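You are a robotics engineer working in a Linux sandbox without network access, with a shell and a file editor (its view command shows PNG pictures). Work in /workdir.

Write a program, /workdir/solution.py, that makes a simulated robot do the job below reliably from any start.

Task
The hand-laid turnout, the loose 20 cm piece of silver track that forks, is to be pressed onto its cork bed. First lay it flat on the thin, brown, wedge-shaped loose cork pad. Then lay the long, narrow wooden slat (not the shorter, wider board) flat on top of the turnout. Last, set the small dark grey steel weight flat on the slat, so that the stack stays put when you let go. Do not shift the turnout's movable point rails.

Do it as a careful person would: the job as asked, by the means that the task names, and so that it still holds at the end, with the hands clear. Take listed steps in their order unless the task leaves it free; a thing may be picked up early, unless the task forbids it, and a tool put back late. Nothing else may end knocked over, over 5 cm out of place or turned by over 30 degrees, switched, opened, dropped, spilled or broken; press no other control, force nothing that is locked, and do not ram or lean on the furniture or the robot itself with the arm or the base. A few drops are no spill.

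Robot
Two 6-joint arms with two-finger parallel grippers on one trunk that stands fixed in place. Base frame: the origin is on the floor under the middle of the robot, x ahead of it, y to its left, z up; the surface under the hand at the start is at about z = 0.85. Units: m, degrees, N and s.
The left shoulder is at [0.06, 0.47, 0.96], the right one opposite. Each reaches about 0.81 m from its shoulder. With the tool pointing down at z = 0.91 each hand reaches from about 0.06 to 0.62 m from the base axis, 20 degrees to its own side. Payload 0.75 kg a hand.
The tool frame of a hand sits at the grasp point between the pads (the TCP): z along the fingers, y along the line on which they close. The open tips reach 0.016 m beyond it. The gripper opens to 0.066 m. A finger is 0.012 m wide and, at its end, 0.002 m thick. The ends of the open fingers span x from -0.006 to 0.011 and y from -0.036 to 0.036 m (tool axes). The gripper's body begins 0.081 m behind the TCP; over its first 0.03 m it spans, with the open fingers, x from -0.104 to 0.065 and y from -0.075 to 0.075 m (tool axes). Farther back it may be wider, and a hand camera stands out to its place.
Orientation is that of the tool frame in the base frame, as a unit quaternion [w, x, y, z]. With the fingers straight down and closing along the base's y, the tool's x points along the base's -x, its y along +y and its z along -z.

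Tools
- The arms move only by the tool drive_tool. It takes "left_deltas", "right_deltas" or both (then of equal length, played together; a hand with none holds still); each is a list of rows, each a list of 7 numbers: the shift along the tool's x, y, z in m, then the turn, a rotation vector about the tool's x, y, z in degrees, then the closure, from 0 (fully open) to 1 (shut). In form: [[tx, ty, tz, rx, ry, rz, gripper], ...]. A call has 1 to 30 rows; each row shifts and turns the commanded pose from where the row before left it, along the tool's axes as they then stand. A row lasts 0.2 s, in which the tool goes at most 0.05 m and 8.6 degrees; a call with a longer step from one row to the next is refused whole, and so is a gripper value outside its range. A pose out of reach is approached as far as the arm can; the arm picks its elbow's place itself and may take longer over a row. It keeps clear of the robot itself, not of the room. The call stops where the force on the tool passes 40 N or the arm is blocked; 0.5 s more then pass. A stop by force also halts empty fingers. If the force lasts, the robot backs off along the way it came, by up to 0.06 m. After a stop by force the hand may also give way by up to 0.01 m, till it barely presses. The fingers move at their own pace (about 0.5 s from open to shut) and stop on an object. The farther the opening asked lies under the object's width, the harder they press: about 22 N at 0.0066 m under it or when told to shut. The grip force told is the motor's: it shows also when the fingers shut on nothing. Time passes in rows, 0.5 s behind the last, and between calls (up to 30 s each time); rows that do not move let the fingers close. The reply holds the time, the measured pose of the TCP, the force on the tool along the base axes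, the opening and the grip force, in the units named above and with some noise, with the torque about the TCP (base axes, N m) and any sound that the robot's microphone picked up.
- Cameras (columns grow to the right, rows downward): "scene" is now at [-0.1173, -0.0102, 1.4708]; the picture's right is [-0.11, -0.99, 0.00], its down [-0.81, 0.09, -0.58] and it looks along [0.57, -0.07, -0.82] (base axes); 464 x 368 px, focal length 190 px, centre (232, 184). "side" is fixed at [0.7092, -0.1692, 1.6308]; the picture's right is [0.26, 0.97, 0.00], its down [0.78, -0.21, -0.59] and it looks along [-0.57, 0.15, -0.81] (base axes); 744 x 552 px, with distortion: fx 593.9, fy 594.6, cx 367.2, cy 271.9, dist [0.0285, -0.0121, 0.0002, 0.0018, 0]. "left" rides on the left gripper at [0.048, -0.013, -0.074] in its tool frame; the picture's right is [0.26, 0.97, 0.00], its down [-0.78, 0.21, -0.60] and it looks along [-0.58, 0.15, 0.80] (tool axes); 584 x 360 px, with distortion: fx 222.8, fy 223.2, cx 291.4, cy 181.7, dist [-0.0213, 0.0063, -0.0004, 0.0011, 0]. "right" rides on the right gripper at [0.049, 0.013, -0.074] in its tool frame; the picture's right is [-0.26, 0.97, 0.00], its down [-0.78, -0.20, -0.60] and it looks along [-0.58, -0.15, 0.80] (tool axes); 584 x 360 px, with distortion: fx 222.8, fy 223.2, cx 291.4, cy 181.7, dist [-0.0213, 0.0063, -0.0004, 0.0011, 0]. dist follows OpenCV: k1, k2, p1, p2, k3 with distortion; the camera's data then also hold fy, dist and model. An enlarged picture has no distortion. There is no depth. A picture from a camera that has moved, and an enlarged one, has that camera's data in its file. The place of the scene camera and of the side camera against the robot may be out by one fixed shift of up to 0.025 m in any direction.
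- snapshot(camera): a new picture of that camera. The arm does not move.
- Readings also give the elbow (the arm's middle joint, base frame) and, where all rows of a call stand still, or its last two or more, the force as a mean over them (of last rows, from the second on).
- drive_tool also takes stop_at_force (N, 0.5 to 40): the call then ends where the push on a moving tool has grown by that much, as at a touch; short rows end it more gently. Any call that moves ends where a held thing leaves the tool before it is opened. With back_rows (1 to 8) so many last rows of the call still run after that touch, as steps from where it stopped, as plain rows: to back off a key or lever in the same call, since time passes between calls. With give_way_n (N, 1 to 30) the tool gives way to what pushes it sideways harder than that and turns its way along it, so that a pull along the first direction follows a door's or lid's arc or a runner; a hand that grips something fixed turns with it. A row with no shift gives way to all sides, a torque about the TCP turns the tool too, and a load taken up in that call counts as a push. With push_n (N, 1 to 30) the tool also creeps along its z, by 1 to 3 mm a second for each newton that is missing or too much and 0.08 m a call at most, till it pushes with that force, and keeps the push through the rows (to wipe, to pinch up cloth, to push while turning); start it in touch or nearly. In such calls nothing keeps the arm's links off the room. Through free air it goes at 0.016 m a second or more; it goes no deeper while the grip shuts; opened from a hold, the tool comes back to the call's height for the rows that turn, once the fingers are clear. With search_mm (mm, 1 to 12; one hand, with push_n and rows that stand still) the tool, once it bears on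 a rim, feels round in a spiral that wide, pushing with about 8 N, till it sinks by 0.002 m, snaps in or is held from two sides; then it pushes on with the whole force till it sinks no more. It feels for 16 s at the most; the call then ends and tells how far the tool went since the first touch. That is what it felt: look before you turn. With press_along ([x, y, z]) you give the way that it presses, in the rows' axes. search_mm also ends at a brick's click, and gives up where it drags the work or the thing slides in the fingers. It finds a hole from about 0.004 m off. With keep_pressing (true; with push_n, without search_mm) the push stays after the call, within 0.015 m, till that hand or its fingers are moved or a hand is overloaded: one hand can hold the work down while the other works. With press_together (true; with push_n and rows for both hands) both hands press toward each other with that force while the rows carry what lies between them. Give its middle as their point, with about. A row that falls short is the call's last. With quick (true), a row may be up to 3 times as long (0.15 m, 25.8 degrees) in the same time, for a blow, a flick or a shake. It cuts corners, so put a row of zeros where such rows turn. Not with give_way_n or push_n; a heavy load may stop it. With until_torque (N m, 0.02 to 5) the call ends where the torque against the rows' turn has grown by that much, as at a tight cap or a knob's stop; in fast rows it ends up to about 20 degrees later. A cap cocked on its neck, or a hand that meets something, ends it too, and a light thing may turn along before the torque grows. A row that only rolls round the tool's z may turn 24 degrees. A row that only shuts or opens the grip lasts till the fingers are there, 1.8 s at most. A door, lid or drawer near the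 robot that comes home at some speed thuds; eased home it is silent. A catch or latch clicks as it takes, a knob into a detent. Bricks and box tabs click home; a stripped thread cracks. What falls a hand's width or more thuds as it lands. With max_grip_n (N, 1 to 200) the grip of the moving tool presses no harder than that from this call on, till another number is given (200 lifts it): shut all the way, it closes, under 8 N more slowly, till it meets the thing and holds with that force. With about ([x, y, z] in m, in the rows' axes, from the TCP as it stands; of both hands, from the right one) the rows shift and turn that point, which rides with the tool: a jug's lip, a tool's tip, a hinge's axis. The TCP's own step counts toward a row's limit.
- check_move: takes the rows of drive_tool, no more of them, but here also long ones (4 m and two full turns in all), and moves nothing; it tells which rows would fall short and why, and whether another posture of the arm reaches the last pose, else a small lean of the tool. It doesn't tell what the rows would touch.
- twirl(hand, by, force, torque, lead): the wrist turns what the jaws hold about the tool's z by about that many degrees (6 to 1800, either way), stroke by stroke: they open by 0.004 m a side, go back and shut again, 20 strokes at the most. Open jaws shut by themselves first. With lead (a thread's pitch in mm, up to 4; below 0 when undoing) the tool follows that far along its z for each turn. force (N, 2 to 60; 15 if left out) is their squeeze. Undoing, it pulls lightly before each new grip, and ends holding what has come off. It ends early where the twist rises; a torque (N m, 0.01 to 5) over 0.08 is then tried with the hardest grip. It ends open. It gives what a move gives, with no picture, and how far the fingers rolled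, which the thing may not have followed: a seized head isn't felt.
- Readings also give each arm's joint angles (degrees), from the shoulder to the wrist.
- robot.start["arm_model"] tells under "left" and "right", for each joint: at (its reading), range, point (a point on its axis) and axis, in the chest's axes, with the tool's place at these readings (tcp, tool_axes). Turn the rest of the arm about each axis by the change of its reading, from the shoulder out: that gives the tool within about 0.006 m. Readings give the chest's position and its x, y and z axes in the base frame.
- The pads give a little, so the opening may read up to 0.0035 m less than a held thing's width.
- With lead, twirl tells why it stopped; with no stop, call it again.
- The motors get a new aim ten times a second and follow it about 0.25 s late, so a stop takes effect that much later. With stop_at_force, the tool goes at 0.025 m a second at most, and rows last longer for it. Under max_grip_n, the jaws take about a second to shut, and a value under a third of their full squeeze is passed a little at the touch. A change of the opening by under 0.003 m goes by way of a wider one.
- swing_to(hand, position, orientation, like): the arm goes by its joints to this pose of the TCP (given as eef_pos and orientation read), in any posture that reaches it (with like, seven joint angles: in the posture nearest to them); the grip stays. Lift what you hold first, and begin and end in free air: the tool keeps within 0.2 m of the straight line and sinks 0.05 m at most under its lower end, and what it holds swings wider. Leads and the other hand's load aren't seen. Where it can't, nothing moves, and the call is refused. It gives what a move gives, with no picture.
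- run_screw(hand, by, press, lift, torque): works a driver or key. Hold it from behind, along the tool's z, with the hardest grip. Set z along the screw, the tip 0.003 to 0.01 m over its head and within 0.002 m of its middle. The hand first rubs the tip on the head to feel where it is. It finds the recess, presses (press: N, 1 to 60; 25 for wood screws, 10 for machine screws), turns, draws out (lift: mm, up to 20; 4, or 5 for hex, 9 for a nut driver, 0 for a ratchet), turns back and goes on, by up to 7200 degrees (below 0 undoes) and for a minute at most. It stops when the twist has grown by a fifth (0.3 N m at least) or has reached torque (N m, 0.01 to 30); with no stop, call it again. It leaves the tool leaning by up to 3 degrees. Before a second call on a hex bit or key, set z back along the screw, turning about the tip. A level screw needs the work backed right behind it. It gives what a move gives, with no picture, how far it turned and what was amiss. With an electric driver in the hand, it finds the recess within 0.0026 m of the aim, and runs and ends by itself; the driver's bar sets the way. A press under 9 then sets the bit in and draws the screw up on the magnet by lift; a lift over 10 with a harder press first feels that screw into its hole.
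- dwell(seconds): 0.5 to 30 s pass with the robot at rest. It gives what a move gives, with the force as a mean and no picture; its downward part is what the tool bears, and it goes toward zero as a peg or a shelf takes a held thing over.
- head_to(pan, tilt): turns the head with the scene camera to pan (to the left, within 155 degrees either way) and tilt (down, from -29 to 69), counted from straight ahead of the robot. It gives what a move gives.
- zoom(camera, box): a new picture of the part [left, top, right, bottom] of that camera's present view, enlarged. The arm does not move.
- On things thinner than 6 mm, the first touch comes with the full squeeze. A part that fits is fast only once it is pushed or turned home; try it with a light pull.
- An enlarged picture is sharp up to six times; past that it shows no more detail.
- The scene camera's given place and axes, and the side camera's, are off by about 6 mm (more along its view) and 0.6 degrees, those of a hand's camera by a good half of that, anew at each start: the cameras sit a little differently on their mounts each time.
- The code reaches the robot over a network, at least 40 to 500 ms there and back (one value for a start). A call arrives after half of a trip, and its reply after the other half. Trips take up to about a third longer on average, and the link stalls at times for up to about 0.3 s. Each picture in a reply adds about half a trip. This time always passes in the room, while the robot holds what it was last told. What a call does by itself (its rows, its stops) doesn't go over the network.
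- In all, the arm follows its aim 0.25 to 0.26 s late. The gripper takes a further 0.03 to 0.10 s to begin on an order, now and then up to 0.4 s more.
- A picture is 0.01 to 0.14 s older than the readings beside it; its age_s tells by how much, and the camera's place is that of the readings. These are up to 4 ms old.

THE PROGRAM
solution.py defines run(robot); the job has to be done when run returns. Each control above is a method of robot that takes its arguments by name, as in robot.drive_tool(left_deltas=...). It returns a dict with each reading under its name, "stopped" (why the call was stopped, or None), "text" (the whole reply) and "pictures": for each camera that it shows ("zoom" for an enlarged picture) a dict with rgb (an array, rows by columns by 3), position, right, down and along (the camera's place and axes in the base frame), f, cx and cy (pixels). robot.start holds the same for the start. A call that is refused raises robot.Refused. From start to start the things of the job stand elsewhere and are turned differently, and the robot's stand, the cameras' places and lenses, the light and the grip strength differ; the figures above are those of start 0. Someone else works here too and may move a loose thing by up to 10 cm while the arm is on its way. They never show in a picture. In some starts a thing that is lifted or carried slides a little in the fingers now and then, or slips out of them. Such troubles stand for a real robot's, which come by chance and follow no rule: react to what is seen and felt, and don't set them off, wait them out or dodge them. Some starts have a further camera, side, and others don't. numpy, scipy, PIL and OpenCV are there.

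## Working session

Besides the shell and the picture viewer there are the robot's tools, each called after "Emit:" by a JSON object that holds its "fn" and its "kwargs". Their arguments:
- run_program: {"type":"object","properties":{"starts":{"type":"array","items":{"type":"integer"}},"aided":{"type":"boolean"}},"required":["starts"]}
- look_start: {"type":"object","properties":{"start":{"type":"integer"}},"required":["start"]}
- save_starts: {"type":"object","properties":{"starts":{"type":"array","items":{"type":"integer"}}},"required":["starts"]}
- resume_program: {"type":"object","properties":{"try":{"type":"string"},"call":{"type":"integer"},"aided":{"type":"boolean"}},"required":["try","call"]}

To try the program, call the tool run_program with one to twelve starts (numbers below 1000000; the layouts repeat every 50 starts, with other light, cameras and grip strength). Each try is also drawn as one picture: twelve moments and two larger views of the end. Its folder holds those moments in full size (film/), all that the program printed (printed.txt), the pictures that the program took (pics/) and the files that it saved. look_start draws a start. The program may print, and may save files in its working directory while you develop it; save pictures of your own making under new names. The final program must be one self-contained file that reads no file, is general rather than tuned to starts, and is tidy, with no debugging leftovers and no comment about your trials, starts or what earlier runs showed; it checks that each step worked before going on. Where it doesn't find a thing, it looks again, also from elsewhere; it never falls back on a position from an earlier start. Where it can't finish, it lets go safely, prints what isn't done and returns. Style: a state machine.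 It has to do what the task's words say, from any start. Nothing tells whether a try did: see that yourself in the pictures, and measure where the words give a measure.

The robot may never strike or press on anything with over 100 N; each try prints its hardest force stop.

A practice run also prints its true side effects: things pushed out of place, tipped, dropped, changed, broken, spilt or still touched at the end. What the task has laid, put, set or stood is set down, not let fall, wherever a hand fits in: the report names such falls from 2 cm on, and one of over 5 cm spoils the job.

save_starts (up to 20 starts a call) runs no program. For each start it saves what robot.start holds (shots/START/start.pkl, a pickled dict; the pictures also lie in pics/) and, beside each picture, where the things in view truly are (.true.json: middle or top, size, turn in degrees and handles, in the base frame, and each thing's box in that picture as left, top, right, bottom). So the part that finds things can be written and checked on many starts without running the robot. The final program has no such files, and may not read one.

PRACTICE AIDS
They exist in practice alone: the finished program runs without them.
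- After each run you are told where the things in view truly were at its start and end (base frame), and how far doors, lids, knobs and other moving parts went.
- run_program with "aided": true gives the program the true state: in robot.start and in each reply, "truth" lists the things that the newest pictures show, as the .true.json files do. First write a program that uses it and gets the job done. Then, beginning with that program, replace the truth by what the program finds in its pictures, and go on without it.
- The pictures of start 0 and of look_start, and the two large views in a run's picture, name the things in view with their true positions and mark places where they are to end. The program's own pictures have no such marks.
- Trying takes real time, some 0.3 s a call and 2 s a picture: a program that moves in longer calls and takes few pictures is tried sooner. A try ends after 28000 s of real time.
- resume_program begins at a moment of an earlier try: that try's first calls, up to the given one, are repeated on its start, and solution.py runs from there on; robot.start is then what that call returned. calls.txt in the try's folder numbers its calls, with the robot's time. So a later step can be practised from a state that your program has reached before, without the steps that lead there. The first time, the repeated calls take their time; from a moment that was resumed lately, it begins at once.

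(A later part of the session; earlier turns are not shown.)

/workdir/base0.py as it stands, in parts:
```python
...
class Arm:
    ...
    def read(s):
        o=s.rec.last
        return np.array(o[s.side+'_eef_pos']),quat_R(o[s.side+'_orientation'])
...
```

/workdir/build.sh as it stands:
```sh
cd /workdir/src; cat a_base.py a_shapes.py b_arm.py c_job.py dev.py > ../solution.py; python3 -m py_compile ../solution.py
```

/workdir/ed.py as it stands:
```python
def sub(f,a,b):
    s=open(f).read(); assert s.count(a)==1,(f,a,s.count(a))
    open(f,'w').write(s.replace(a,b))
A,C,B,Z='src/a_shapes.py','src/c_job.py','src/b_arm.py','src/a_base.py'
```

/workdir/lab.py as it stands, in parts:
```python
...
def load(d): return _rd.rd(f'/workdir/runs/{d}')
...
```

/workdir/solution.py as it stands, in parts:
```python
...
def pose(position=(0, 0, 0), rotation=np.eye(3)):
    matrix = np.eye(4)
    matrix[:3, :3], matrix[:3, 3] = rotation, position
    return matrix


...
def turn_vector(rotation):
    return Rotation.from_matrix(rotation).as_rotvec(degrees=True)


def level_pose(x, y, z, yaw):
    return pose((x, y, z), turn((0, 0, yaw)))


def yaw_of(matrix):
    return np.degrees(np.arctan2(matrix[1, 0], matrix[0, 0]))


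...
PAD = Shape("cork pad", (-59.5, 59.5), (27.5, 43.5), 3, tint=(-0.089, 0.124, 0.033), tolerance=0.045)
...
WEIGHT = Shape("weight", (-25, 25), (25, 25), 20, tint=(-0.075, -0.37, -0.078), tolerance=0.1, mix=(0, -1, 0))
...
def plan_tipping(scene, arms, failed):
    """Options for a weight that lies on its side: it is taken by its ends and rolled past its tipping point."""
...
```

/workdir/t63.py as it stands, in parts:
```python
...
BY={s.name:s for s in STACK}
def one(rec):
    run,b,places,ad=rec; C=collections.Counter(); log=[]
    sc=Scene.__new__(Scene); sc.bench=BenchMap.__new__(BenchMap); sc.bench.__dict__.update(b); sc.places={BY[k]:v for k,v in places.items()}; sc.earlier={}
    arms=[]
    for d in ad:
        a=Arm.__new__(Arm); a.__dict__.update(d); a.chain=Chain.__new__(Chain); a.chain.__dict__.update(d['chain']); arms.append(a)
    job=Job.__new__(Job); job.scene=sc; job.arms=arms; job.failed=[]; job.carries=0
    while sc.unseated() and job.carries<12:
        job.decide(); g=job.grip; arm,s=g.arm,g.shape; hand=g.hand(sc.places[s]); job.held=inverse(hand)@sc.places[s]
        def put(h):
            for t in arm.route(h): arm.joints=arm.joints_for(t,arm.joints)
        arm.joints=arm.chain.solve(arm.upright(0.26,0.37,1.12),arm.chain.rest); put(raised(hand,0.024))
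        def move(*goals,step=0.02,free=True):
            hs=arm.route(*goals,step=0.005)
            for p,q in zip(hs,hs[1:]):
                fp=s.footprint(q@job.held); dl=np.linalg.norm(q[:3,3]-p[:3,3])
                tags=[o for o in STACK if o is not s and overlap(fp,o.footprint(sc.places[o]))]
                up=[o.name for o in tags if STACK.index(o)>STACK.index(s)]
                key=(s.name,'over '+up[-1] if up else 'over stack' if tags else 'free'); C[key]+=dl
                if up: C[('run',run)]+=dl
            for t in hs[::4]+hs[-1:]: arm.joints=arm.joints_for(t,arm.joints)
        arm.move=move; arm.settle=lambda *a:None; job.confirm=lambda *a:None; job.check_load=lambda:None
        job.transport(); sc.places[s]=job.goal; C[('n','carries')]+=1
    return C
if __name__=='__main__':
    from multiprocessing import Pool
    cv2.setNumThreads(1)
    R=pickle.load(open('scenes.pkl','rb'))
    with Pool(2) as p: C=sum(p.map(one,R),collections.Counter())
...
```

Emit:
{"fn": "run_program", "kwargs": {"starts": [53,55,59,64], "aided": true}}

```text
start 53: the program ran to its end; ended at 21 s after 8 calls; force stops 0; side effects: none; picture: runs/021_start53/film.png
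truly, at the start (base frame, m): hand-laid turnout middle [0.309, 0.04, 0.851], turned -90.0 degrees; cork turnout pad middle [0.302, -0.117, 0.851], turned 75.0 degrees; wooden slat middle [0.477, 0.077, 0.852], turned 104.0 degrees; steel gluing weight middle [0.215, 0.106, 0.86], turned 127.0 degrees; point blades middle [0.276, 0.048, 0.852], turned to 0.0 degrees (shut 0.0, open 1.0); basswood tie board middle [0.472, -0.28, 0.851], turned -90.0 degrees; throw bar middle [0.223, 0.052, 0.851], slid to 0.0 (shut 0.0, open 0.002); tie stub middle [0.535, 0.174, 0.851], turned -40.0 degrees; needle file middle [0.579, 0.012, 0.851], turned -55.0 degrees; art brush middle [0.34, -0.435, 0.855], turned -2.0 degrees; glue spreader middle [0.56, 0.18, 0.852], turned -90.0 degrees; sanding block middle [0.485, 0.375, 0.865], turned -86.0 degrees; scrap of sandpaper middle [0.57, 0.126, 0.852]; tie stain jar lid middle [0.34, -0.51, 0.895], turned -90.0 degrees; tie stain jar middle [0.34, -0.51, 0.874], turned -90.0 degrees; black plastic chip middle [0.677, 0.002, 0.851], turned -90.0 degrees
truly, at the end (base frame, m): hand-laid turnout middle [0.309, 0.04, 0.851], turned -90.0 degrees; cork turnout pad middle [0.302, -0.117, 0.851], turned 75.0 degrees; wooden slat middle [0.477, 0.077, 0.852], turned 104.0 degrees; steel gluing weight middle [0.215, 0.106, 0.86], turned 127.0 degrees; tie stain jar lid middle [0.34, -0.51, 0.895], turned -90.0 degrees; art brush middle [0.34, -0.435, 0.855], turned -2.0 degrees; tie stain jar middle [0.34, -0.51, 0.874], turned -90.0 degrees; teaspoon middle [0.24, -0.55, 0.857], turned -85.0 degrees; sanding block middle [0.485, 0.375, 0.865], turned -86.0 degrees; tumbler middle [0.44, -0.55, 0.896], turned -90.0 degrees; basswood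 tie board middle [0.472, -0.28, 0.851], turned -90.0 degrees; paper cup middle [0.34, -0.64, 0.906], turned -90.0 degrees; sponge middle [0.54, -0.48, 0.866]; track cleaning block middle [0.565, 0.38, 0.859], turned -82.0 degrees; spool of solder middle [0.548, 0.48, 0.866], turned -90.0 degrees; pencil middle [0.465, 0.6, 0.854], turned -87.0 degrees
truly, parts that move: point blades turns from 0 (shut) to 1 (open) degrees: 0 at the start, 0 to 0 on the way, 0 at the end; throw bar slides from 0 (shut) to 2 (open) mm: 0 at the start, 0 to 0 on the way, 0 at the end
Traceback (most recent call last):
  File "solution.py", line 1414, in run
    Job(Recorder(robot)).run()
    ~~~~~~~~~~~~~~~~~~~~~~~~^^
  File "solution.py", line 1175, in run
    state = state()
  File "solution.py", line 1239, in decide
    note('PLAN', shape.name, plan[0].arm.side, 'offset', round(plan[0].offset, 3), 'flip', plan[0].flip, 'pitch', plan[0].pitch, plan[2], plan[1][:3, 3], round(yaw_of(plan[1])), 'cost %.1f' % cost, 'endwise' * plan[0].endwise)
                                                                                                                                                                                                      ~~~~~~~~~~^~~~~~~~~~~~~~~~~
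TypeError: can't multiply sequence by non-int of type 'numpy.bool'

start 55: the program ran to its end; ended at 23 s after 8 calls; force stops 0; side effects: none; picture: runs/021_start55/film.png
truly, at the start (base frame, m): hand-laid turnout middle [0.359, -0.06, 0.851], turned -90.0 degrees; cork turnout pad middle [0.366, -0.191, 0.851], turned -11.0 degrees; wooden slat middle [0.395, 0.201, 0.852], turned 123.0 degrees; steel gluing weight middle [0.288, 0.06, 0.86], turned 4.0 degrees; point blades middle [0.326, -0.052, 0.852], turned to 0.0 degrees (shut 0.0, open 1.0); throw bar middle [0.273, -0.048, 0.851], slid to 0.0 (shut 0.0, open 0.002); sanding block middle [0.535, 0.275, 0.865], turned -86.0 degrees; tie stub middle [0.585, 0.074, 0.851], turned -40.0 degrees; glue spreader middle [0.61, 0.08, 0.852], turned -90.0 degrees; needle file middle [0.629, -0.088, 0.851], turned -55.0 degrees; basswood tie board middle [0.522, -0.38, 0.851], turned -90.0 degrees; track cleaning block middle [0.615, 0.28, 0.859], turned -82.0 degrees; scrap of sandpaper middle [0.62, 0.026, 0.852]; spool of solder middle [0.598, 0.38, 0.866], turned -90.0 degrees; offcut of ties middle [0.565, 0.46, 0.851], turned -75.0 degrees; pencil middle [0.515, 0.5, 0.854], turned -87.0 degrees
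truly, at the end (base frame, m): hand-laid turnout middle [0.359, -0.06, 0.851], turned -90.0 degrees; cork turnout pad middle [0.366, -0.191, 0.851], turned -11.0 degrees; wooden slat middle [0.395, 0.201, 0.852], turned 123.0 degrees; steel gluing weight middle [0.288, 0.06, 0.86], turned 4.0 degrees; art brush middle [0.39, -0.535, 0.855], turned -2.0 degrees; tie stain jar lid middle [0.39, -0.61, 0.895], turned -90.0 degrees; tie stain jar middle [0.39, -0.61, 0.874], turned -90.0 degrees; basswood tie board middle [0.522, -0.38, 0.851], turned -90.0 degrees; sanding block middle [0.535, 0.275, 0.865], turned -86.0 degrees; pencil middle [0.515, 0.5, 0.854], turned -87.0 degrees; teaspoon middle [0.29, -0.65, 0.857], turned -85.0 degrees; offcut of ties middle [0.565, 0.46, 0.851], turned -75.0 degrees; throw bar middle [0.273, -0.048, 0.851], slid to 0.0 (shut 0.0, open 0.002); point blades middle [0.326, -0.052, 0.852], turned to 0.0 degrees (shut 0.0, open 1.0); spool of solder middle [0.598, 0.38, 0.866], turned -90.0 degrees; offcut of ties middle [0.58, 0.495, 0.851], turned -35.0 degrees
truly, parts that move: point blades turns from 0 (shut) to 1 (open) degrees: 0 at the start, 0 to 0 on the way, 0 at the end; throw bar slides from 0 (shut) to 2 (open) mm: 0 at the start, 0 to 0 on the way, 0 at the end
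Traceback (most recent call last):
  File "solution.py", line 1414, in run
    Job(Recorder(robot)).run()
    ~~~~~~~~~~~~~~~~~~~~~~~~^^
  File "solution.py", line 1175, in run
    state = state()
  File "solution.py", line 1239, in decide
    note('PLAN', shape.name, plan[0].arm.side, 'offset', round(plan[0].offset, 3), 'flip', plan[0].flip, 'pitch', plan[0].pitch, plan[2], plan[1][:3, 3], round(yaw_of(plan[1])), 'cost %.1f' % cost, 'endwise' * plan[0].endwise)
                                                                                                                                                                                                      ~~~~~~~~~~^~~~~~~~~~~~~~~~~
TypeError: can't multiply sequence by non-int of type 'numpy.bool'

start 59: the program ran to its end; ended at 22 s after 8 calls; force stops 0; side effects: none; picture: runs/021_start59/film.png
truly, at the start (base frame, m): hand-laid turnout middle [0.359, -0.06, 0.851], turned -90.0 degrees; cork turnout pad middle [0.437, -0.16, 0.851], turned 76.0 degrees; wooden slat middle [0.427, 0.237, 0.852], turned -102.0 degrees; steel gluing weight middle [0.3, 0.151, 0.86], turned 91.0 degrees; point blades middle [0.326, -0.052, 0.852], turned to 0.0 degrees (shut 0.0, open 1.0); sanding block middle [0.535, 0.275, 0.865], turned -86.0 degrees; needle file middle [0.629, -0.089, 0.851], turned -55.0 degrees; dried glue flake middle [0.626, -0.116, 0.85], turned -90.0 degrees; tie stub middle [0.585, 0.074, 0.851], turned -40.0 degrees; scrap of sandpaper middle [0.62, 0.026, 0.852]; glue spreader middle [0.61, 0.08, 0.852], turned -90.0 degrees; basswood tie board middle [0.522, -0.38, 0.851], turned -90.0 degrees; track cleaning block middle [0.615, 0.28, 0.859], turned -82.0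 degrees; white styrene chip middle [0.712, -0.053, 0.851], turned -90.0 degrees; black plastic chip middle [0.727, -0.098, 0.851], turned -90.0 degrees; spool of solder middle [0.598, 0.38, 0.866], turned -90.0 degrees
truly, at the end (base frame, m): hand-laid turnout middle [0.359, -0.06, 0.851], turned -90.0 degrees; cork turnout pad middle [0.437, -0.16, 0.851], turned 76.0 degrees; wooden slat middle [0.427, 0.237, 0.852], turned -102.0 degrees; steel gluing weight middle [0.3, 0.151, 0.86], turned 91.0 degrees; art brush middle [0.39, -0.535, 0.855], turned -2.0 degrees; tie stain jar lid middle [0.39, -0.61, 0.895], turned -90.0 degrees; tie stain jar middle [0.39, -0.61, 0.874], turned -90.0 degrees; basswood tie board middle [0.522, -0.38, 0.851], turned -90.0 degrees; sanding block middle [0.535, 0.275, 0.865], turned -86.0 degrees; pencil middle [0.515, 0.5, 0.854], turned -87.0 degrees; teaspoon middle [0.29, -0.65, 0.857], turned -85.0 degrees; throw bar middle [0.273, -0.049, 0.851], slid to 0.0 (shut 0.0, open 0.002); point blades middle [0.326, -0.052, 0.852], turned to 0.0 degrees (shut 0.0, open 1.0); spool of solder middle [0.598, 0.38, 0.866], turned -90.0 degrees; tumbler middle [0.49, -0.65, 0.896], turned -90.0 degrees; track cleaning block middle [0.615, 0.28, 0.859], turned -82.0 degrees
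truly, parts that move: point blades turns from 0 (shut) to 1 (open) degrees: 0 at the start, 0 to 0 on the way, 0 at the end; throw bar slides from 0 (shut) to 2 (open) mm: 0 at the start, 0 to 0 on the way, 0 at the end
Traceback (most recent call last):
  File "solution.py", line 1414, in run
    Job(Recorder(robot)).run()
    ~~~~~~~~~~~~~~~~~~~~~~~~^^
  File "solution.py", line 1175, in run
    state = state()
  File "solution.py", line 1239, in decide
    note('PLAN', shape.name, plan[0].arm.side, 'offset', round(plan[0].offset, 3), 'flip', plan[0].flip, 'pitch', plan[0].pitch, plan[2], plan[1][:3, 3], round(yaw_of(plan[1])), 'cost %.1f' % cost, 'endwise' * plan[0].endwise)
                                                                                                                                                                                                      ~~~~~~~~~~^~~~~~~~~~~~~~~~~
TypeError: can't multiply sequence by non-int of type 'numpy.bool'

start 64: the program ran to its end; ended at 20 s after 8 calls; force stops 0; side effects: none; picture: runs/021_start64/film.png
truly, at the start (base frame, m): hand-laid turnout middle [0.309, -0.01, 0.851], turned -90.0 degrees; cork turnout pad middle [0.346, -0.197, 0.851], turned 81.0 degrees; wooden slat middle [0.399, 0.184, 0.852], turned 26.0 degrees; steel gluing weight middle [0.24, 0.153, 0.86], turned 171.0 degrees; point blades middle [0.276, -0.002, 0.852], turned to 0.0 degrees (shut 0.0, open 1.0); throw bar middle [0.223, 0.001, 0.851], slid to 0.0 (shut 0.0, open 0.002); tie stub middle [0.535, 0.124, 0.851], turned -40.0 degrees; sanding block middle [0.485, 0.325, 0.865], turned -86.0 degrees; glue spreader middle [0.56, 0.13, 0.852], turned -90.0 degrees; scrap of sandpaper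 middle [0.57, 0.076, 0.852]; track cleaning block middle [0.565, 0.33, 0.859], turned -82.0 degrees; needle file middle [0.579, -0.039, 0.851], turned -55.0 degrees; basswood tie board middle [0.472, -0.33, 0.851], turned -90.0 degrees; nippers handle middle [0.674, 0.17, 0.857], turned to -0.0 degrees (shut 0.0, open 56.0); spool of solder middle [0.548, 0.43, 0.866], turned -90.0 degrees; yellow foam shim middle [0.671, 0.009, 0.851], turned -90.0 degrees
truly, at the end (base frame, m): hand-laid turnout middle [0.309, -0.01, 0.851], turned -90.0 degrees; cork turnout pad middle [0.346, -0.197, 0.851], turned 81.0 degrees; wooden slat middle [0.399, 0.184, 0.852], turned 26.0 degrees; steel gluing weight middle [0.24, 0.153, 0.86], turned 171.0 degrees; tie stain jar lid middle [0.34, -0.56, 0.895], turned -90.0 degrees; art brush middle [0.34, -0.485, 0.855], turned -2.0 degrees; tie stain jar middle [0.34, -0.56, 0.874], turned -90.0 degrees; sanding block middle [0.485, 0.325, 0.865], turned -86.0 degrees; basswood tie board middle [0.472, -0.33, 0.851], turned -90.0 degrees; teaspoon middle [0.24, -0.6, 0.857], turned -85.0 degrees; tumbler middle [0.44, -0.6, 0.896], turned -90.0 degrees; pencil middle [0.465, 0.55, 0.854], turned -87.0 degrees; paper cup middle [0.34, -0.69, 0.906], turned -90.0 degrees; spool of solder middle [0.548, 0.43, 0.866], turned -90.0 degrees; track cleaning block middle [0.565, 0.33, 0.859], turned -82.0 degrees; sponge middle [0.54, -0.53, 0.866]
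truly, parts that move: point blades turns from 0 (shut) to 1 (open) degrees: 0 at the start, 0 to 0 on the way, 0 at the end; throw bar slides from 0 (shut) to 2 (open) mm: 0 at the start, 0 to 0 on the way, 0 at the end; nippers handle turns from 0 (shut) to 56 (open) degrees: -0 at the start, -0 to -0 on the way, -0 at the end
Traceback (most recent call last):
  File "solution.py", line 1414, in run
    Job(Recorder(robot)).run()
    ~~~~~~~~~~~~~~~~~~~~~~~~^^
  File "solution.py", line 1175, in run
    state = state()
  File "solution.py", line 1239, in decide
    note('PLAN', shape.name, plan[0].arm.side, 'offset', round(plan[0].offset, 3), 'flip', plan[0].flip, 'pitch', plan[0].pitch, plan[2], plan[1][:3, 3], round(yaw_of(plan[1])), 'cost %.1f' % cost, 'endwise' * plan[0].endwise)
                                                                                                                                                                                                      ~~~~~~~~~~^~~~~~~~~~~~~~~~~
TypeError: can't multiply sequence by non-int of type 'numpy.bool'
```

```bash
cd /workdir; python3 - <<'E'
from ed import *
sub(C,"'endwise' * plan[0].endwise","'endwise' * bool(plan[0].endwise)")
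s=open('t63.py').read().replace("job.carries=0","job.carries=0; job.weight_tipped=False")
s=s.replace("    return C\n","""    sc.places={BY[k]:v for k,v in places.items()}; sc.places[WEIGHT]=sc.places[PAD]@pose((0,0.035,0))
    o=min(plan_tipping(sc,arms,[]),key=lambda o:o[0]); print(run,'%.1f'%o[0],o[1].arm.side,o[1].flip,o[1].pitch,np.round(o[2][:3,3]*1e3,1),np.round(turn_vector(level_pose(0,0,0,-yaw_of(o[2]))[:3,:3]@o[2][:3,:3])))
    return C
""").replace("R=pickle.load(open('scenes.pkl','rb'))","R=pickle.load(open('scenes.pkl','rb'))[:int(sys.argv[2])]")
open('t63.py','w').write(s)
E
python3 t63.py src 8; sh build.sh; cat src/x_drop.py >> solution.py; python3 -m py_compile solution.py
```

```text
018_start51 18.1 right 180 24 [ 358.9 -158.1  857.4] [48. -0.  0.]
013_start11 18.0 left 180 24 [262.9 138.1 857.4] [48. -0.  0.]
013_start13 20.4 left 180 24 [380.3 196.1 857.4] [48. -0.  0.]
013_start3 18.5 right 180 24 [ 391.7 -226.   857.4] [48. -0. -0.]
013_start0 18.3 right 0 24 [ 319.9 -155.1  857.4] [-48.   0.   0.]
018_start60 18.1 right 0 24 [ 346.9 -182.1  857.4] [-48.   0.   0.]
018_start62 18.4 right 180 24 [ 355.7 -238.   857.4] [48. -0. -0.]
018_start54 23.2 left 180 24 [391.9 207.1 857.4] [48. -0. -0.]
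('n', 'carries') 5.000
('run', '013_start13') 0.065
('run', '018_start54') 0.058
('run', '018_start62') 0.010
('slat', 'free') 0.432
('slat', 'over stack') 0.074
('slat', 'over weight') 0.014
('turnout', 'free') 0.218
('turnout', 'over stack') 0.083
('turnout', 'over weight') 0.003
('weight', 'free') 0.401
('weight', 'over stack') 0.063
```

Emit:
{"fn": "run_program", "kwargs": {"starts": [53,55,59,64], "aided": true}}

```text
start 53: the program ran to its end; ended at 1393 s after 875 calls; force stops 2, the hardest at 40 N; side effects: none; picture: runs/022_start53/film.png
truly, at the start (base frame, m): hand-laid turnout middle [0.309, 0.04, 0.851], turned -90.0 degrees; cork turnout pad middle [0.302, -0.117, 0.851], turned 75.0 degrees; wooden slat middle [0.477, 0.077, 0.852], turned 104.0 degrees; steel gluing weight middle [0.215, 0.106, 0.86], turned 127.0 degrees; point blades middle [0.276, 0.048, 0.852], turned to 0.0 degrees (shut 0.0, open 1.0); basswood tie board middle [0.472, -0.28, 0.851], turned -90.0 degrees; throw bar middle [0.223, 0.052, 0.851], slid to 0.0 (shut 0.0, open 0.002); tie stub middle [0.535, 0.174, 0.851], turned -40.0 degrees; needle file middle [0.579, 0.012, 0.851], turned -55.0 degrees; art brush middle [0.34, -0.435, 0.855], turned -2.0 degrees; glue spreader middle [0.56, 0.18, 0.852], turned -90.0 degrees; sanding block middle [0.485, 0.375, 0.865], turned -86.0 degrees; scrap of sandpaper middle [0.57, 0.126, 0.852]; tie stain jar lid middle [0.34, -0.51, 0.895], turned -90.0 degrees; tie stain jar middle [0.34, -0.51, 0.874], turned -90.0 degrees; black plastic chip middle [0.677, 0.002, 0.851], turned -90.0 degrees
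truly, at the end (base frame, m): hand-laid turnout middle [0.309, -0.112, 0.854], turned -12.0 degrees; cork turnout pad middle [0.298, -0.114, 0.851], turned 73.0 degrees; wooden slat middle [0.301, -0.113, 0.858], turned 74.0 degrees; steel gluing weight middle [0.339, -0.135, 0.862], turned 70.0 degrees; tie stain jar lid middle [0.34, -0.51, 0.895], turned -90.0 degrees; art brush middle [0.34, -0.435, 0.855], turned -2.0 degrees; tie stain jar middle [0.34, -0.51, 0.874], turned -90.0 degrees; throw bar middle [0.278, -0.193, 0.854], slid to 0.0012 (shut 0.0, open 0.002); teaspoon middle [0.24, -0.55, 0.857], turned -85.0 degrees; sanding block middle [0.485, 0.375, 0.865], turned -86.0 degrees; point blades middle [0.293, -0.142, 0.855], turned to 0.8 degrees (shut 0.0, open 1.0); tumbler middle [0.44, -0.55, 0.896], turned -90.0 degrees; basswood tie board middle [0.472, -0.28, 0.851], turned -90.0 degrees; paper cup middle [0.34, -0.64, 0.906], turned -90.0 degrees; sponge middle [0.54, -0.48, 0.866]; track cleaning block middle [0.565, 0.38, 0.859], turned -82.0 degrees
truly, parts that move: point blades turns from 0 (shut) to 1 (open) degrees: 0 at the start, 0 to 0.8 on the way, 0.8 at the end; throw bar slides from 0 (shut) to 2 (open) mm: 0 at the start, 0 to 1.2 on the way, 1.2 at the end; nippers handle turns from 0 (shut) to 56 (open) degrees: -0 at the start, -0 to -0 on the way, -0 at the end
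approach: the turnout is not where it was
grasp: the turnout is not properly between the fingers
transport: INJECT
grasp: right arm: stopped in row 13 (right hand): the force on the tool passed its limit at 40 N (the readings are from after the stop); the commanded pose is now the measured one
grasp: right arm: stopped in row 13 (right hand): the force on the tool passed its limit at 40 N (the readings are from after the stop); the commanded pose is now the measured one
grasp: the weight is not properly between the fingers
grasp: right arm: stopped in row 6 (right hand): the held thing left the tool; the commanded pose is now the measured one
grasp: the turnout is not properly between the fingers
transport: INJECT
grasp: the weight is not properly between the fingers
Not done: the weight is not seen lying on the slat.

start 55: the program ran to its end; ended at 1477 s after 832 calls; force stops 0; side effects: none; picture: runs/022_start55/film.png
truly, at the start (base frame, m): hand-laid turnout middle [0.359, -0.06, 0.851], turned -90.0 degrees; cork turnout pad middle [0.366, -0.191, 0.851], turned -11.0 degrees; wooden slat middle [0.395, 0.201, 0.852], turned 123.0 degrees; steel gluing weight middle [0.288, 0.06, 0.86], turned 4.0 degrees; point blades middle [0.326, -0.052, 0.852], turned to 0.0 degrees (shut 0.0, open 1.0); throw bar middle [0.273, -0.048, 0.851], slid to 0.0 (shut 0.0, open 0.002); sanding block middle [0.535, 0.275, 0.865], turned -86.0 degrees; tie stub middle [0.585, 0.074, 0.851], turned -40.0 degrees; glue spreader middle [0.61, 0.08, 0.852], turned -90.0 degrees; needle file middle [0.629, -0.088, 0.851], turned -55.0 degrees; basswood tie board middle [0.522, -0.38, 0.851], turned -90.0 degrees; track cleaning block middle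 [0.615, 0.28, 0.859], turned -82.0 degrees; scrap of sandpaper middle [0.62, 0.026, 0.852]; spool of solder middle [0.598, 0.38, 0.866], turned -90.0 degrees; offcut of ties middle [0.565, 0.46, 0.851], turned -75.0 degrees; pencil middle [0.515, 0.5, 0.854], turned -87.0 degrees
truly, at the end (base frame, m): hand-laid turnout middle [0.373, -0.236, 0.854], turned -78.0 degrees; cork turnout pad middle [0.369, -0.225, 0.851], turned 5.0 degrees; wooden slat middle [0.369, -0.228, 0.858], turned 8.0 degrees; steel gluing weight middle [0.477, -0.137, 0.86], turned 1.0 degrees; throw bar middle [0.286, -0.242, 0.854], slid to 0.0008 (shut 0.0, open 0.002); point blades middle [0.338, -0.235, 0.855], turned to 0.5 degrees (shut 0.0, open 1.0); art brush middle [0.39, -0.535, 0.855], turned -2.0 degrees; tie stain jar lid middle [0.39, -0.61, 0.895], turned -90.0 degrees; basswood tie board middle [0.522, -0.38, 0.851], turned -90.0 degrees; tie stain jar middle [0.39, -0.61, 0.874], turned -90.0 degrees; sanding block middle [0.535, 0.275, 0.865], turned -86.0 degrees; pencil middle [0.515, 0.5, 0.854], turned -87.0 degrees; teaspoon middle [0.29, -0.65, 0.857], turned -85.0 degrees; offcut of ties middle [0.565, 0.46, 0.851], turned -75.0 degrees; spool of solder middle [0.598, 0.38, 0.866], turned -90.0 degrees; tumbler middle [0.49, -0.65, 0.896], turned -90.0 degrees
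truly, parts that move: point blades turns from 0 (shut) to 1 (open) degrees: 0 at the start, 0 to 0.5 on the way, 0.5 at the end; throw bar slides from 0 (shut) to 2 (open) mm: 0 at the start, 0 to 0.8 on the way, 0.8 at the end; nippers handle turns from 0 (shut) to 56 (open) degrees: -0 at the start, -0 to -0 on the way, -0 at the end
transport: INJECT
approach: the slat is not where it was
approach: the slat is not where it was
approach: the slat is not where it was
approach: the slat is not where it was
transport: INJECT
grasp: right arm: stopped in row 4 (right hand): the held thing left the tool; the commanded pose is now the measured one
grasp: the turnout is not properly between the fingers
grasp: the weight is not properly between the fingers
transport: INJECT
grasp: the weight is not properly between the fingers
transport: right arm: stopped in row 6 (right hand): the held thing left the tool; the commanded pose is now the measured one
grasp: right arm: stopped in row 6 (right hand): the held thing left the tool; the commanded pose is now the measured one
Not done: the weight is not seen lying on the slat.

start 59: the program ran to its end; ended at 1382 s after 797 calls; force stops 0; side effects: none; picture: runs/022_start59/film.png
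truly, at the start (base frame, m): hand-laid turnout middle [0.359, -0.06, 0.851], turned -90.0 degrees; cork turnout pad middle [0.437, -0.16, 0.851], turned 76.0 degrees; wooden slat middle [0.427, 0.237, 0.852], turned -102.0 degrees; steel gluing weight middle [0.3, 0.151, 0.86], turned 91.0 degrees; point blades middle [0.326, -0.052, 0.852], turned to 0.0 degrees (shut 0.0, open 1.0); sanding block middle [0.535, 0.275, 0.865], turned -86.0 degrees; needle file middle [0.629, -0.089, 0.851], turned -55.0 degrees; dried glue flake middle [0.626, -0.116, 0.85], turned -90.0 degrees; tie stub middle [0.585, 0.074, 0.851], turned -40.0 degrees; scrap of sandpaper middle [0.62, 0.026, 0.852]; glue spreader middle [0.61, 0.08, 0.852], turned -90.0 degrees; basswood tie board middle [0.522, -0.38, 0.851], turned -90.0 degrees; track cleaning block middle [0.615, 0.28, 0.859], turned -82.0 degrees; white styrene chip middle [0.712, -0.053, 0.851], turned -90.0 degrees; black plastic chip middle [0.727, -0.098, 0.851], turned -90.0 degrees; spool of solder middle [0.598, 0.38, 0.866], turned -90.0 degrees
truly, at the end (base frame, m): hand-laid turnout middle [0.443, -0.159, 0.854], turned -8.0 degrees; cork turnout pad middle [0.431, -0.16, 0.851], turned 75.0 degrees; wooden slat middle [0.434, -0.161, 0.858], turned -102.0 degrees; steel gluing weight middle [0.433, -0.161, 0.87], turned 78.0 degrees; art brush middle [0.39, -0.535, 0.855], turned -2.0 degrees; tie stain jar lid middle [0.39, -0.61, 0.895], turned -90.0 degrees; point blades middle [0.43, -0.191, 0.855], turned to 0.3 degrees (shut 0.0, open 1.0); tie stain jar middle [0.39, -0.61, 0.874], turned -90.0 degrees; basswood tie board middle [0.522, -0.38, 0.851], turned -90.0 degrees; sanding block middle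 [0.535, 0.275, 0.865], turned -86.0 degrees; pencil middle [0.515, 0.5, 0.854], turned -87.0 degrees; teaspoon middle [0.29, -0.65, 0.857], turned -85.0 degrees; spool of solder middle [0.598, 0.38, 0.866], turned -90.0 degrees; tumbler middle [0.49, -0.65, 0.896], turned -90.0 degrees; paper cup middle [0.39, -0.74, 0.906], turned -90.0 degrees; track cleaning block middle [0.615, 0.28, 0.859], turned -82.0 degrees
truly, parts that move: point blades turns from 0 (shut) to 1 (open) degrees: 0 at the start, 0 to 0.3 on the way, 0.3 at the end; throw bar slides from 0 (shut) to 2 (open) mm: 0 at the start, 0 to 0.5 on the way, 0.5 at the end; nippers handle turns from 0 (shut) to 56 (open) degrees: -0 at the start, -0 to -0 on the way, -0 at the end
grasp: the turnout is not properly between the fingers
transport: INJECT
grasp: the weight is not properly between the fingers
transport: INJECT
transport: INJECT
grasp: the weight is not properly between the fingers
grasp: right arm: stopped in row 5 (right hand): the held thing left the tool; the commanded pose is now the measured one
grasp: the turnout is not properly between the fingers
Done: turnout on the cork pad, slat on the turnout, weight on the slat.

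start 64: the program ran to its end; ended at 1672 s after 843 calls; force stops 0; side effects: none; picture: runs/022_start64/film.png
truly, at the start (base frame, m): hand-laid turnout middle [0.309, -0.01, 0.851], turned -90.0 degrees; cork turnout pad middle [0.346, -0.197, 0.851], turned 81.0 degrees; wooden slat middle [0.399, 0.184, 0.852], turned 26.0 degrees; steel gluing weight middle [0.24, 0.153, 0.86], turned 171.0 degrees; point blades middle [0.276, -0.002, 0.852], turned to 0.0 degrees (shut 0.0, open 1.0); throw bar middle [0.223, 0.001, 0.851], slid to 0.0 (shut 0.0, open 0.002); tie stub middle [0.535, 0.124, 0.851], turned -40.0 degrees; sanding block middle [0.485, 0.325, 0.865], turned -86.0 degrees; glue spreader middle [0.56, 0.13, 0.852], turned -90.0 degrees; scrap of sandpaper middle [0.57, 0.076, 0.852]; track cleaning block middle [0.565, 0.33, 0.859], turned -82.0 degrees; needle file middle [0.579, -0.039, 0.851], turned -55.0 degrees; basswood tie board middle [0.472, -0.33, 0.851], turned -90.0 degrees; nippers handle middle [0.674, 0.17, 0.857], turned to -0.0 degrees (shut 0.0, open 56.0); spool of solder middle [0.548, 0.43, 0.866], turned -90.0 degrees; yellow foam shim middle [0.671, 0.009, 0.851], turned -90.0 degrees
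truly, at the end (base frame, m): hand-laid turnout middle [0.414, -0.202, 0.851], turned -21.0 degrees; cork turnout pad middle [0.367, -0.191, 0.851], turned 72.0 degrees; wooden slat middle [0.379, -0.192, 0.855], turned -90.0 degrees; steel gluing weight middle [0.498, -0.179, 0.86], turned 60.0 degrees; tie stain jar lid middle [0.34, -0.56, 0.895], turned -90.0 degrees; art brush middle [0.34, -0.485, 0.855], turned -2.0 degrees; throw bar middle [0.372, -0.277, 0.851], slid to 0.0004 (shut 0.0, open 0.002); tie stain jar middle [0.34, -0.56, 0.874], turned -90.0 degrees; point blades middle [0.394, -0.23, 0.852], turned to 0.3 degrees (shut 0.0, open 1.0); sanding block middle [0.485, 0.325, 0.865], turned -86.0 degrees; basswood tie board middle [0.472, -0.33, 0.851], turned -90.0 degrees; teaspoon middle [0.24, -0.6, 0.857], turned -85.0 degrees; tumbler middle [0.44, -0.6, 0.896], turned -90.0 degrees; pencil middle [0.465, 0.55, 0.854], turned -87.0 degrees; paper cup middle [0.34, -0.69, 0.906], turned -90.0 degrees; spool of solder middle [0.548, 0.43, 0.866], turned -90.0 degrees
truly, parts that move: point blades turns from 0 (shut) to 1 (open) degrees: 0 at the start, 0 to 0.7 on the way, 0.3 at the end; throw bar slides from 0 (shut) to 2 (open) mm: 0 at the start, 0 to 1 on the way, 0.4 at the end; nippers handle turns from 0 (shut) to 56 (open) degrees: -0 at the start, -0 to -0 on the way, -0 at the end
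approach: the turnout is not where it was
grasp: the turnout is not properly between the fingers
grasp: the turnout is not properly between the fingers
grasp: the turnout is not properly between the fingers
transport: INJECT
grasp: the weight is not properly between the fingers
transport: INJECT
look_around: not found: cork pad
look_around: not found: cork pad
look_around: not found: cork pad
look_around: not found: cork pad
look_around: not found: cork pad
look_around: not found: cork pad
look_around: not found: cork pad
look_around: not found: cork pad
look_around: not found: cork pad
look_around: not found: cork pad
Not done: the turnout is not seen lying on the cork pad.
Not done: the slat is not seen lying on the turnout.
Not done: the weight is not seen lying on the slat.
```

```bash
cd /workdir; for s in 53 59 64; do echo == $s; awk '/INJECT/{exit} {print}' runs/022_start$s/trace.txt | grep -E "PLAN|TROUBLE|pinch|squeeze|grasped|rub|confirm turnout|footing" | cut -c1-150 | awk '/PLAN slat/{exit} {print}'; done
```

```text
== 53
  8   4.7 PLAN turnout right offset -0.037 flip 0 pitch 0 seat [ 0.3  -0.11  0.85] 79 cost 6.1 
 10  26.0    confirm turnout [ 0.07  0.   -0.17] score 0.85 share 0.85
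 12  29.4    confirm turnout [ 6.75  1.28 -2.12] score 0.04 share 1.00
 12  29.4 TROUBLE the turnout is not where it was
 17  36.0 PLAN turnout right offset -0.037 flip 0 pitch 0 seat [ 0.3  -0.11  0.85] 79 cost 3.9 
 19  43.4    confirm turnout [ 0.15  0.38 -0.13] score 0.87 share 1.00
 21  46.8    confirm turnout [-0.67  0.38 -0.13] score 0.89 share 0.97
 22  49.2    footing [0. 0. 0.] [0. 0.]
 25  52.5    rub 0.3 0.5
 27  54.9    rub 2.4 1.3
 28  56.9    pinch 7 19.1 4.7
 29  58.1    squeeze 18.0 33.0
 29  58.1    grasped [ 0.67 -0.18  0.61] [ 0.3  -0.06 -0.18]
 46  81.7 PLAN turnout right offset 0.02 flip 0 pitch 0 spot [ 0.34 -0.25  0.85] 60 cost 83.2 
 48  90.2    confirm turnout [-1.35 -2.1   0.17] score 0.87 share 0.69
 50  93.8    confirm turnout [-1.5   0.   -0.04] score 0.88 share 0.68
 51  96.0    footing [0. 0. 0.] [3. 3.]
 54  99.5    rub 0.0 -0.2
 56 101.9    rub 0.9 0.1
 58 103.7    rub 1.5 0.5
 59 105.5    pinch 7 21.9 2.3
 59 105.5 TROUBLE the turnout is not properly between the fingers
 64 110.5 PLAN turnout right offset 0.042 flip 0 pitch 0 spot [ 0.34 -0.25  0.85] 60 cost 14.6 
 66 119.2    confirm turnout [-0.15 -2.1  -0.34] score 0.84 share 0.60
 68 122.8    confirm turnout [-0.45 -0.45  0.38] score 0.84 share 0.57
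 69 125.1    footing [ 0.  0. -0.] [0. 0.]
 73 129.7    rub 0.1 0.2
 75 132.1    rub 0.0 0.2
 77 134.6    rub 0.4 0.2
 79 137.4    rub 0.1 0.2
 81 139.9    rub 0.0 0.0
 82 141.5    pinch 7 29.1 8.3
 83 142.3    squeeze 28.4 32.5
 83 142.3    grasped [-3.2   0.28  0.72] [0.06 0.11 0.19]
 99 162.7 PLAN turnout right offset -0.037 flip 180 pitch 0 seat [ 0.3  -0.11  0.85] 78 cost 2.9 
101 171.4    confirm turnout [ 0.22 -1.57  0.42] score 0.87 share 0.54
103 174.7    confirm turnout [ 1.05 -1.87  0.25] score 0.86 share 0.52
104 177.2    footing [0. 0. 0.] [0. 0.]
109 182.6    rub 0.0 0.5
111 185.4    rub 0.3 0.2
113 187.8    rub 0.1 -0.3
115 190.3    rub 0.6 0.5
117 192.9    rub 0.4 -0.0
119 195.6    rub 0.5 0.5
120 201.2    pinch 7 20.9 4.0
121 202.1    pinch 7 20.9 5.1
122 203.0    pinch 11 19.0 9.1
123 203.8    squeeze 18.4 30.7
123 203.8    grasped [1.08 2.63 0.73] [ 0.8  -0.88  0.05]
== 59
  8   5.1 PLAN turnout right offset -0.037 flip 0 pitch 0 seat [ 0.45 -0.18  0.85] 80 cost 0.7 
 10  27.4    confirm turnout [ 0.15  0.   -0.08] score 0.86 share 1.00
 12  30.9    confirm turnout [-0.9   0.07 -0.17] score 0.87 share 1.00
 13  33.2    footing [ 0.  0. -0.] [0. 0.]
 17  38.7    rub 0.1 -0.1
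 19  41.2    rub 0.1 -0.4
 21  43.5    rub 1.1 0.3
 22  45.0    pinch 7 18.9 7.8
 23  45.9    squeeze 18.3 27.7
 23  45.9    grasped [-0.58  0.14  0.68] [0.1  0.03 0.29]
== 64
  8   4.8 PLAN turnout right offset -0.037 flip 0 pitch 0 seat [ 0.34 -0.2   0.85] 85 cost 0.8 
 10  25.6    confirm turnout [ 0.08  0.15 -0.08] score 0.86 share 1.00
 12  28.9    confirm turnout [-6.82  3.82 -0.25] score 0.05 share 1.00
 12  28.9 TROUBLE the turnout is not where it was
 17  35.1 PLAN turnout right offset -0.037 flip 180 pitch 0 seat [ 0.34 -0.2   0.85] 85 cost 3.6 
 19  44.7    confirm turnout [1.65 0.08 0.  ] score 0.86 share 0.57
 21  48.0    confirm turnout [ 1.8   0.   -0.08] score 0.87 share 0.55
 22  50.2    footing [ 0.  0. -0.] [0. 0.]
 25  53.4    rub 0.1 -0.1
 27  55.7    rub 0.0 0.1
 29  58.0    rub 0.1 -0.4
 31  60.5    rub 2.3 0.7
 32  62.3    pinch 7 18.8 8.3
 33  63.2    squeeze 18.7 29.9
 33  63.2    grasped [ 1.62 -0.92  0.66] [ 0.14 -0.33 -0.01]
 53  93.7 PLAN turnout right offset 0.02 flip 0 pitch 0 spot [ 0.25 -0.24  0.85] 90 cost 83.3 
 55 100.3    confirm turnout [-1.58 -2.1   0.3 ] score 0.81 share 0.73
 57 104.1    confirm turnout [-1.57  0.07 -0.04] score 0.79 share 0.71
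 58 106.4    footing [0. 0. 0.] [3. 3.]
 62 111.0    rub 0.0 0.1
 64 113.3    rub 0.1 0.3
 66 115.6    rub 2.6 0.6
 67 117.2    pinch 7 20.2 2.0
 67 117.2 TROUBLE the turnout is not properly between the fingers
 72 121.8 PLAN turnout right offset 0.042 flip 0 pitch 0 spot [ 0.24 -0.24  0.85] 90 cost 14.7 
 74 130.1    confirm turnout [-0.9  -2.25 -0.21] score 0.82 share 0.64
 76 133.9    confirm turnout [-0.82 -0.15  0.04] score 0.84 share 0.61
 77 135.9    footing [0. 0. 0.] [0. 0.]
 80 139.1    rub 0.2 -0.4
 82 141.4    rub 0.0 -0.2
 84 143.6    rub 0.3 -0.1
 86 145.6    rub 0.1 -0.1
 88 147.6    rub 3.7 1.6
 89 149.2    pinch 7 29.4 5.5
 90 150.2    squeeze 28.7 31.3
 90 150.2    grasped [ 2.33 -0.57  0.47] [ 0.29 -0.27 -0.15]
105 169.0 PLAN turnout right offset -0.037 flip 180 pitch 0 seat [ 0.34 -0.2   0.85] 86 cost 2.6 
107 175.2    confirm turnout [-1.65 -1.27 -0.17] score 0.85 share 0.58
109 178.7    confirm turnout [ 0.75 -1.35  0.  ] score 0.86 share 0.55
110 181.0    footing [0. 0. 0.] [0. 0.]
116 187.9    rub 0.1 0.4
118 190.2    rub 0.4 0.4
120 192.5    rub 2.1 1.0
121 198.0    pinch 7 22.9 4.7
122 198.8    pinch 7 22.8 4.5
123 199.7    pinch 11 19.0 9.1
124 200.5    squeeze 18.3 30.5
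124 200.5    grasped [0.04 0.78 0.56] [ 0.59 -0.58 -0.03]
141 222.4 PLAN turnout right offset 0.042 flip 0 pitch 0 spot [ 0.26 -0.24  0.85] 90 cost 85.9 
143 230.4    confirm turnout [-1.95 -1.95  0.  ] score 0.82 share 0.62
145 233.9    confirm turnout [-2.18 -2.25  0.34] score 0.82 share 0.61
146 236.1    footing [ 0.  0. -0.] [3. 3.]
150 240.8    rub 0.0 -0.4
152 243.1    rub 0.9 -0.3
154 245.3    rub 2.0 0.7
155 246.9    pinch 7 26.1 4.0
155 246.9 TROUBLE the turnout is not properly between the fingers
160 251.7 PLAN turnout right offset 0.042 flip 180 pitch 0 spot [ 0.29 -0.01  0.85] 105 cost 22.6 
162 259.8    confirm turnout [ 0.98 -2.33  0.  ] score 0.81 share 1.00
164 263.9    confirm turnout [-1.05 -0.08  0.04] score 0.81 share 1.00
165 266.4    footing [ 0.  0. -0.] [0. 0.]
169 270.9    rub 0.0 -0.5
171 272.7    rub 1.4 0.0
172 274.3    pinch 7 29.5 6.9
173 275.1    squeeze 28.8 32.2
173 275.1    grasped [-0.15 -0.33  0.46] [-0.09  0.02 -0.19]
185 291.8 PLAN turnout right offset -0.037 flip 180 pitch 0 seat [ 0.34 -0.2   0.85] 86 cost 2.6 
187 298.9    confirm turnout [-0.22 -1.5  -0.55] score 0.87 share 0.59
189 302.4    confirm turnout [ 0.3  -1.5  -0.25] score 0.86 share 0.57
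190 304.4    footing [0. 0. 0.] [0. 0.]
194 309.1    rub 0.1 0.6
196 311.4    rub 4.2 1.0
197 313.2    pinch 7 19.0 8.0
198 314.1    squeeze 18.4 28.6
198 314.1    grasped [ 0.73 -0.45  0.67] [-0.06 -0.05  0.25]
216 337.7 PLAN turnout right offset 0.02 flip 180 pitch 0 spot [ 0.4  -0.25  0.85] 75 cost 85.9 
218 345.8    confirm turnout [ 0.   -2.33  0.34] score 0.85 share 0.85
220 349.6    confirm turnout [-0.52 -0.08  0.17] score 0.85 share 0.83
221 352.1    footing [ 0.  0. -0.] [3. 3.]
226 357.9    rub 0.1 0.0
228 359.7    rub 1.1 0.3
229 361.9    pinch 7 23.5 4.1
230 362.9    squeeze 18.6 33.2
230 362.9 TROUBLE the turnout is not properly between the fingers
235 368.3 PLAN turnout right offset 0.02 flip 0 pitch 0 spot [ 0.24 -0.24  0.85] 90 cost 16.7 
237 376.5    confirm turnout [-1.72 -0.38 -0.64] score 0.80 share 0.73
239 380.2    confirm turnout [-1.95 -0.53 -0.51] score 0.77 share 0.70
241 383.4    footing [ 0.  0. -0.] [0. 0.]
245 388.1    rub 0.3 0.4
247 390.3    rub 0.1 -0.3
249 392.3    rub 2.1 0.4
250 393.9    pinch 7 25.8 6.1
251 394.9    squeeze 25.0 30.5
251 394.9    grasped [ 1.6  -1.06  0.48] [-0.03 -0.19 -0.16]
267 414.5 PLAN turnout right offset -0.037 flip 180 pitch 0 seat [ 0.34 -0.2   0.85] 86 cost 2.6 
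269 422.1    confirm turnout [-0.52 -1.5   0.17] score 0.87 share 0.58
271 425.1    confirm turnout [ 0.75 -1.65  0.13] score 0.87 share 0.55
273 427.9    footing [0. 0. 0.] [0. 0.]
278 433.5    rub 0.0 0.1
280 435.3    rub 2.3 0.5
281 441.4    pinch 7 20.8 4.1
282 442.2    pinch 7 20.7 4.4
283 443.5    pinch 11 19.1 9.6
284 444.4    squeeze 18.2 32.8
284 444.4    grasped [-0.65 -0.21  0.41] [ 0.43 -0.17  0.25]
```

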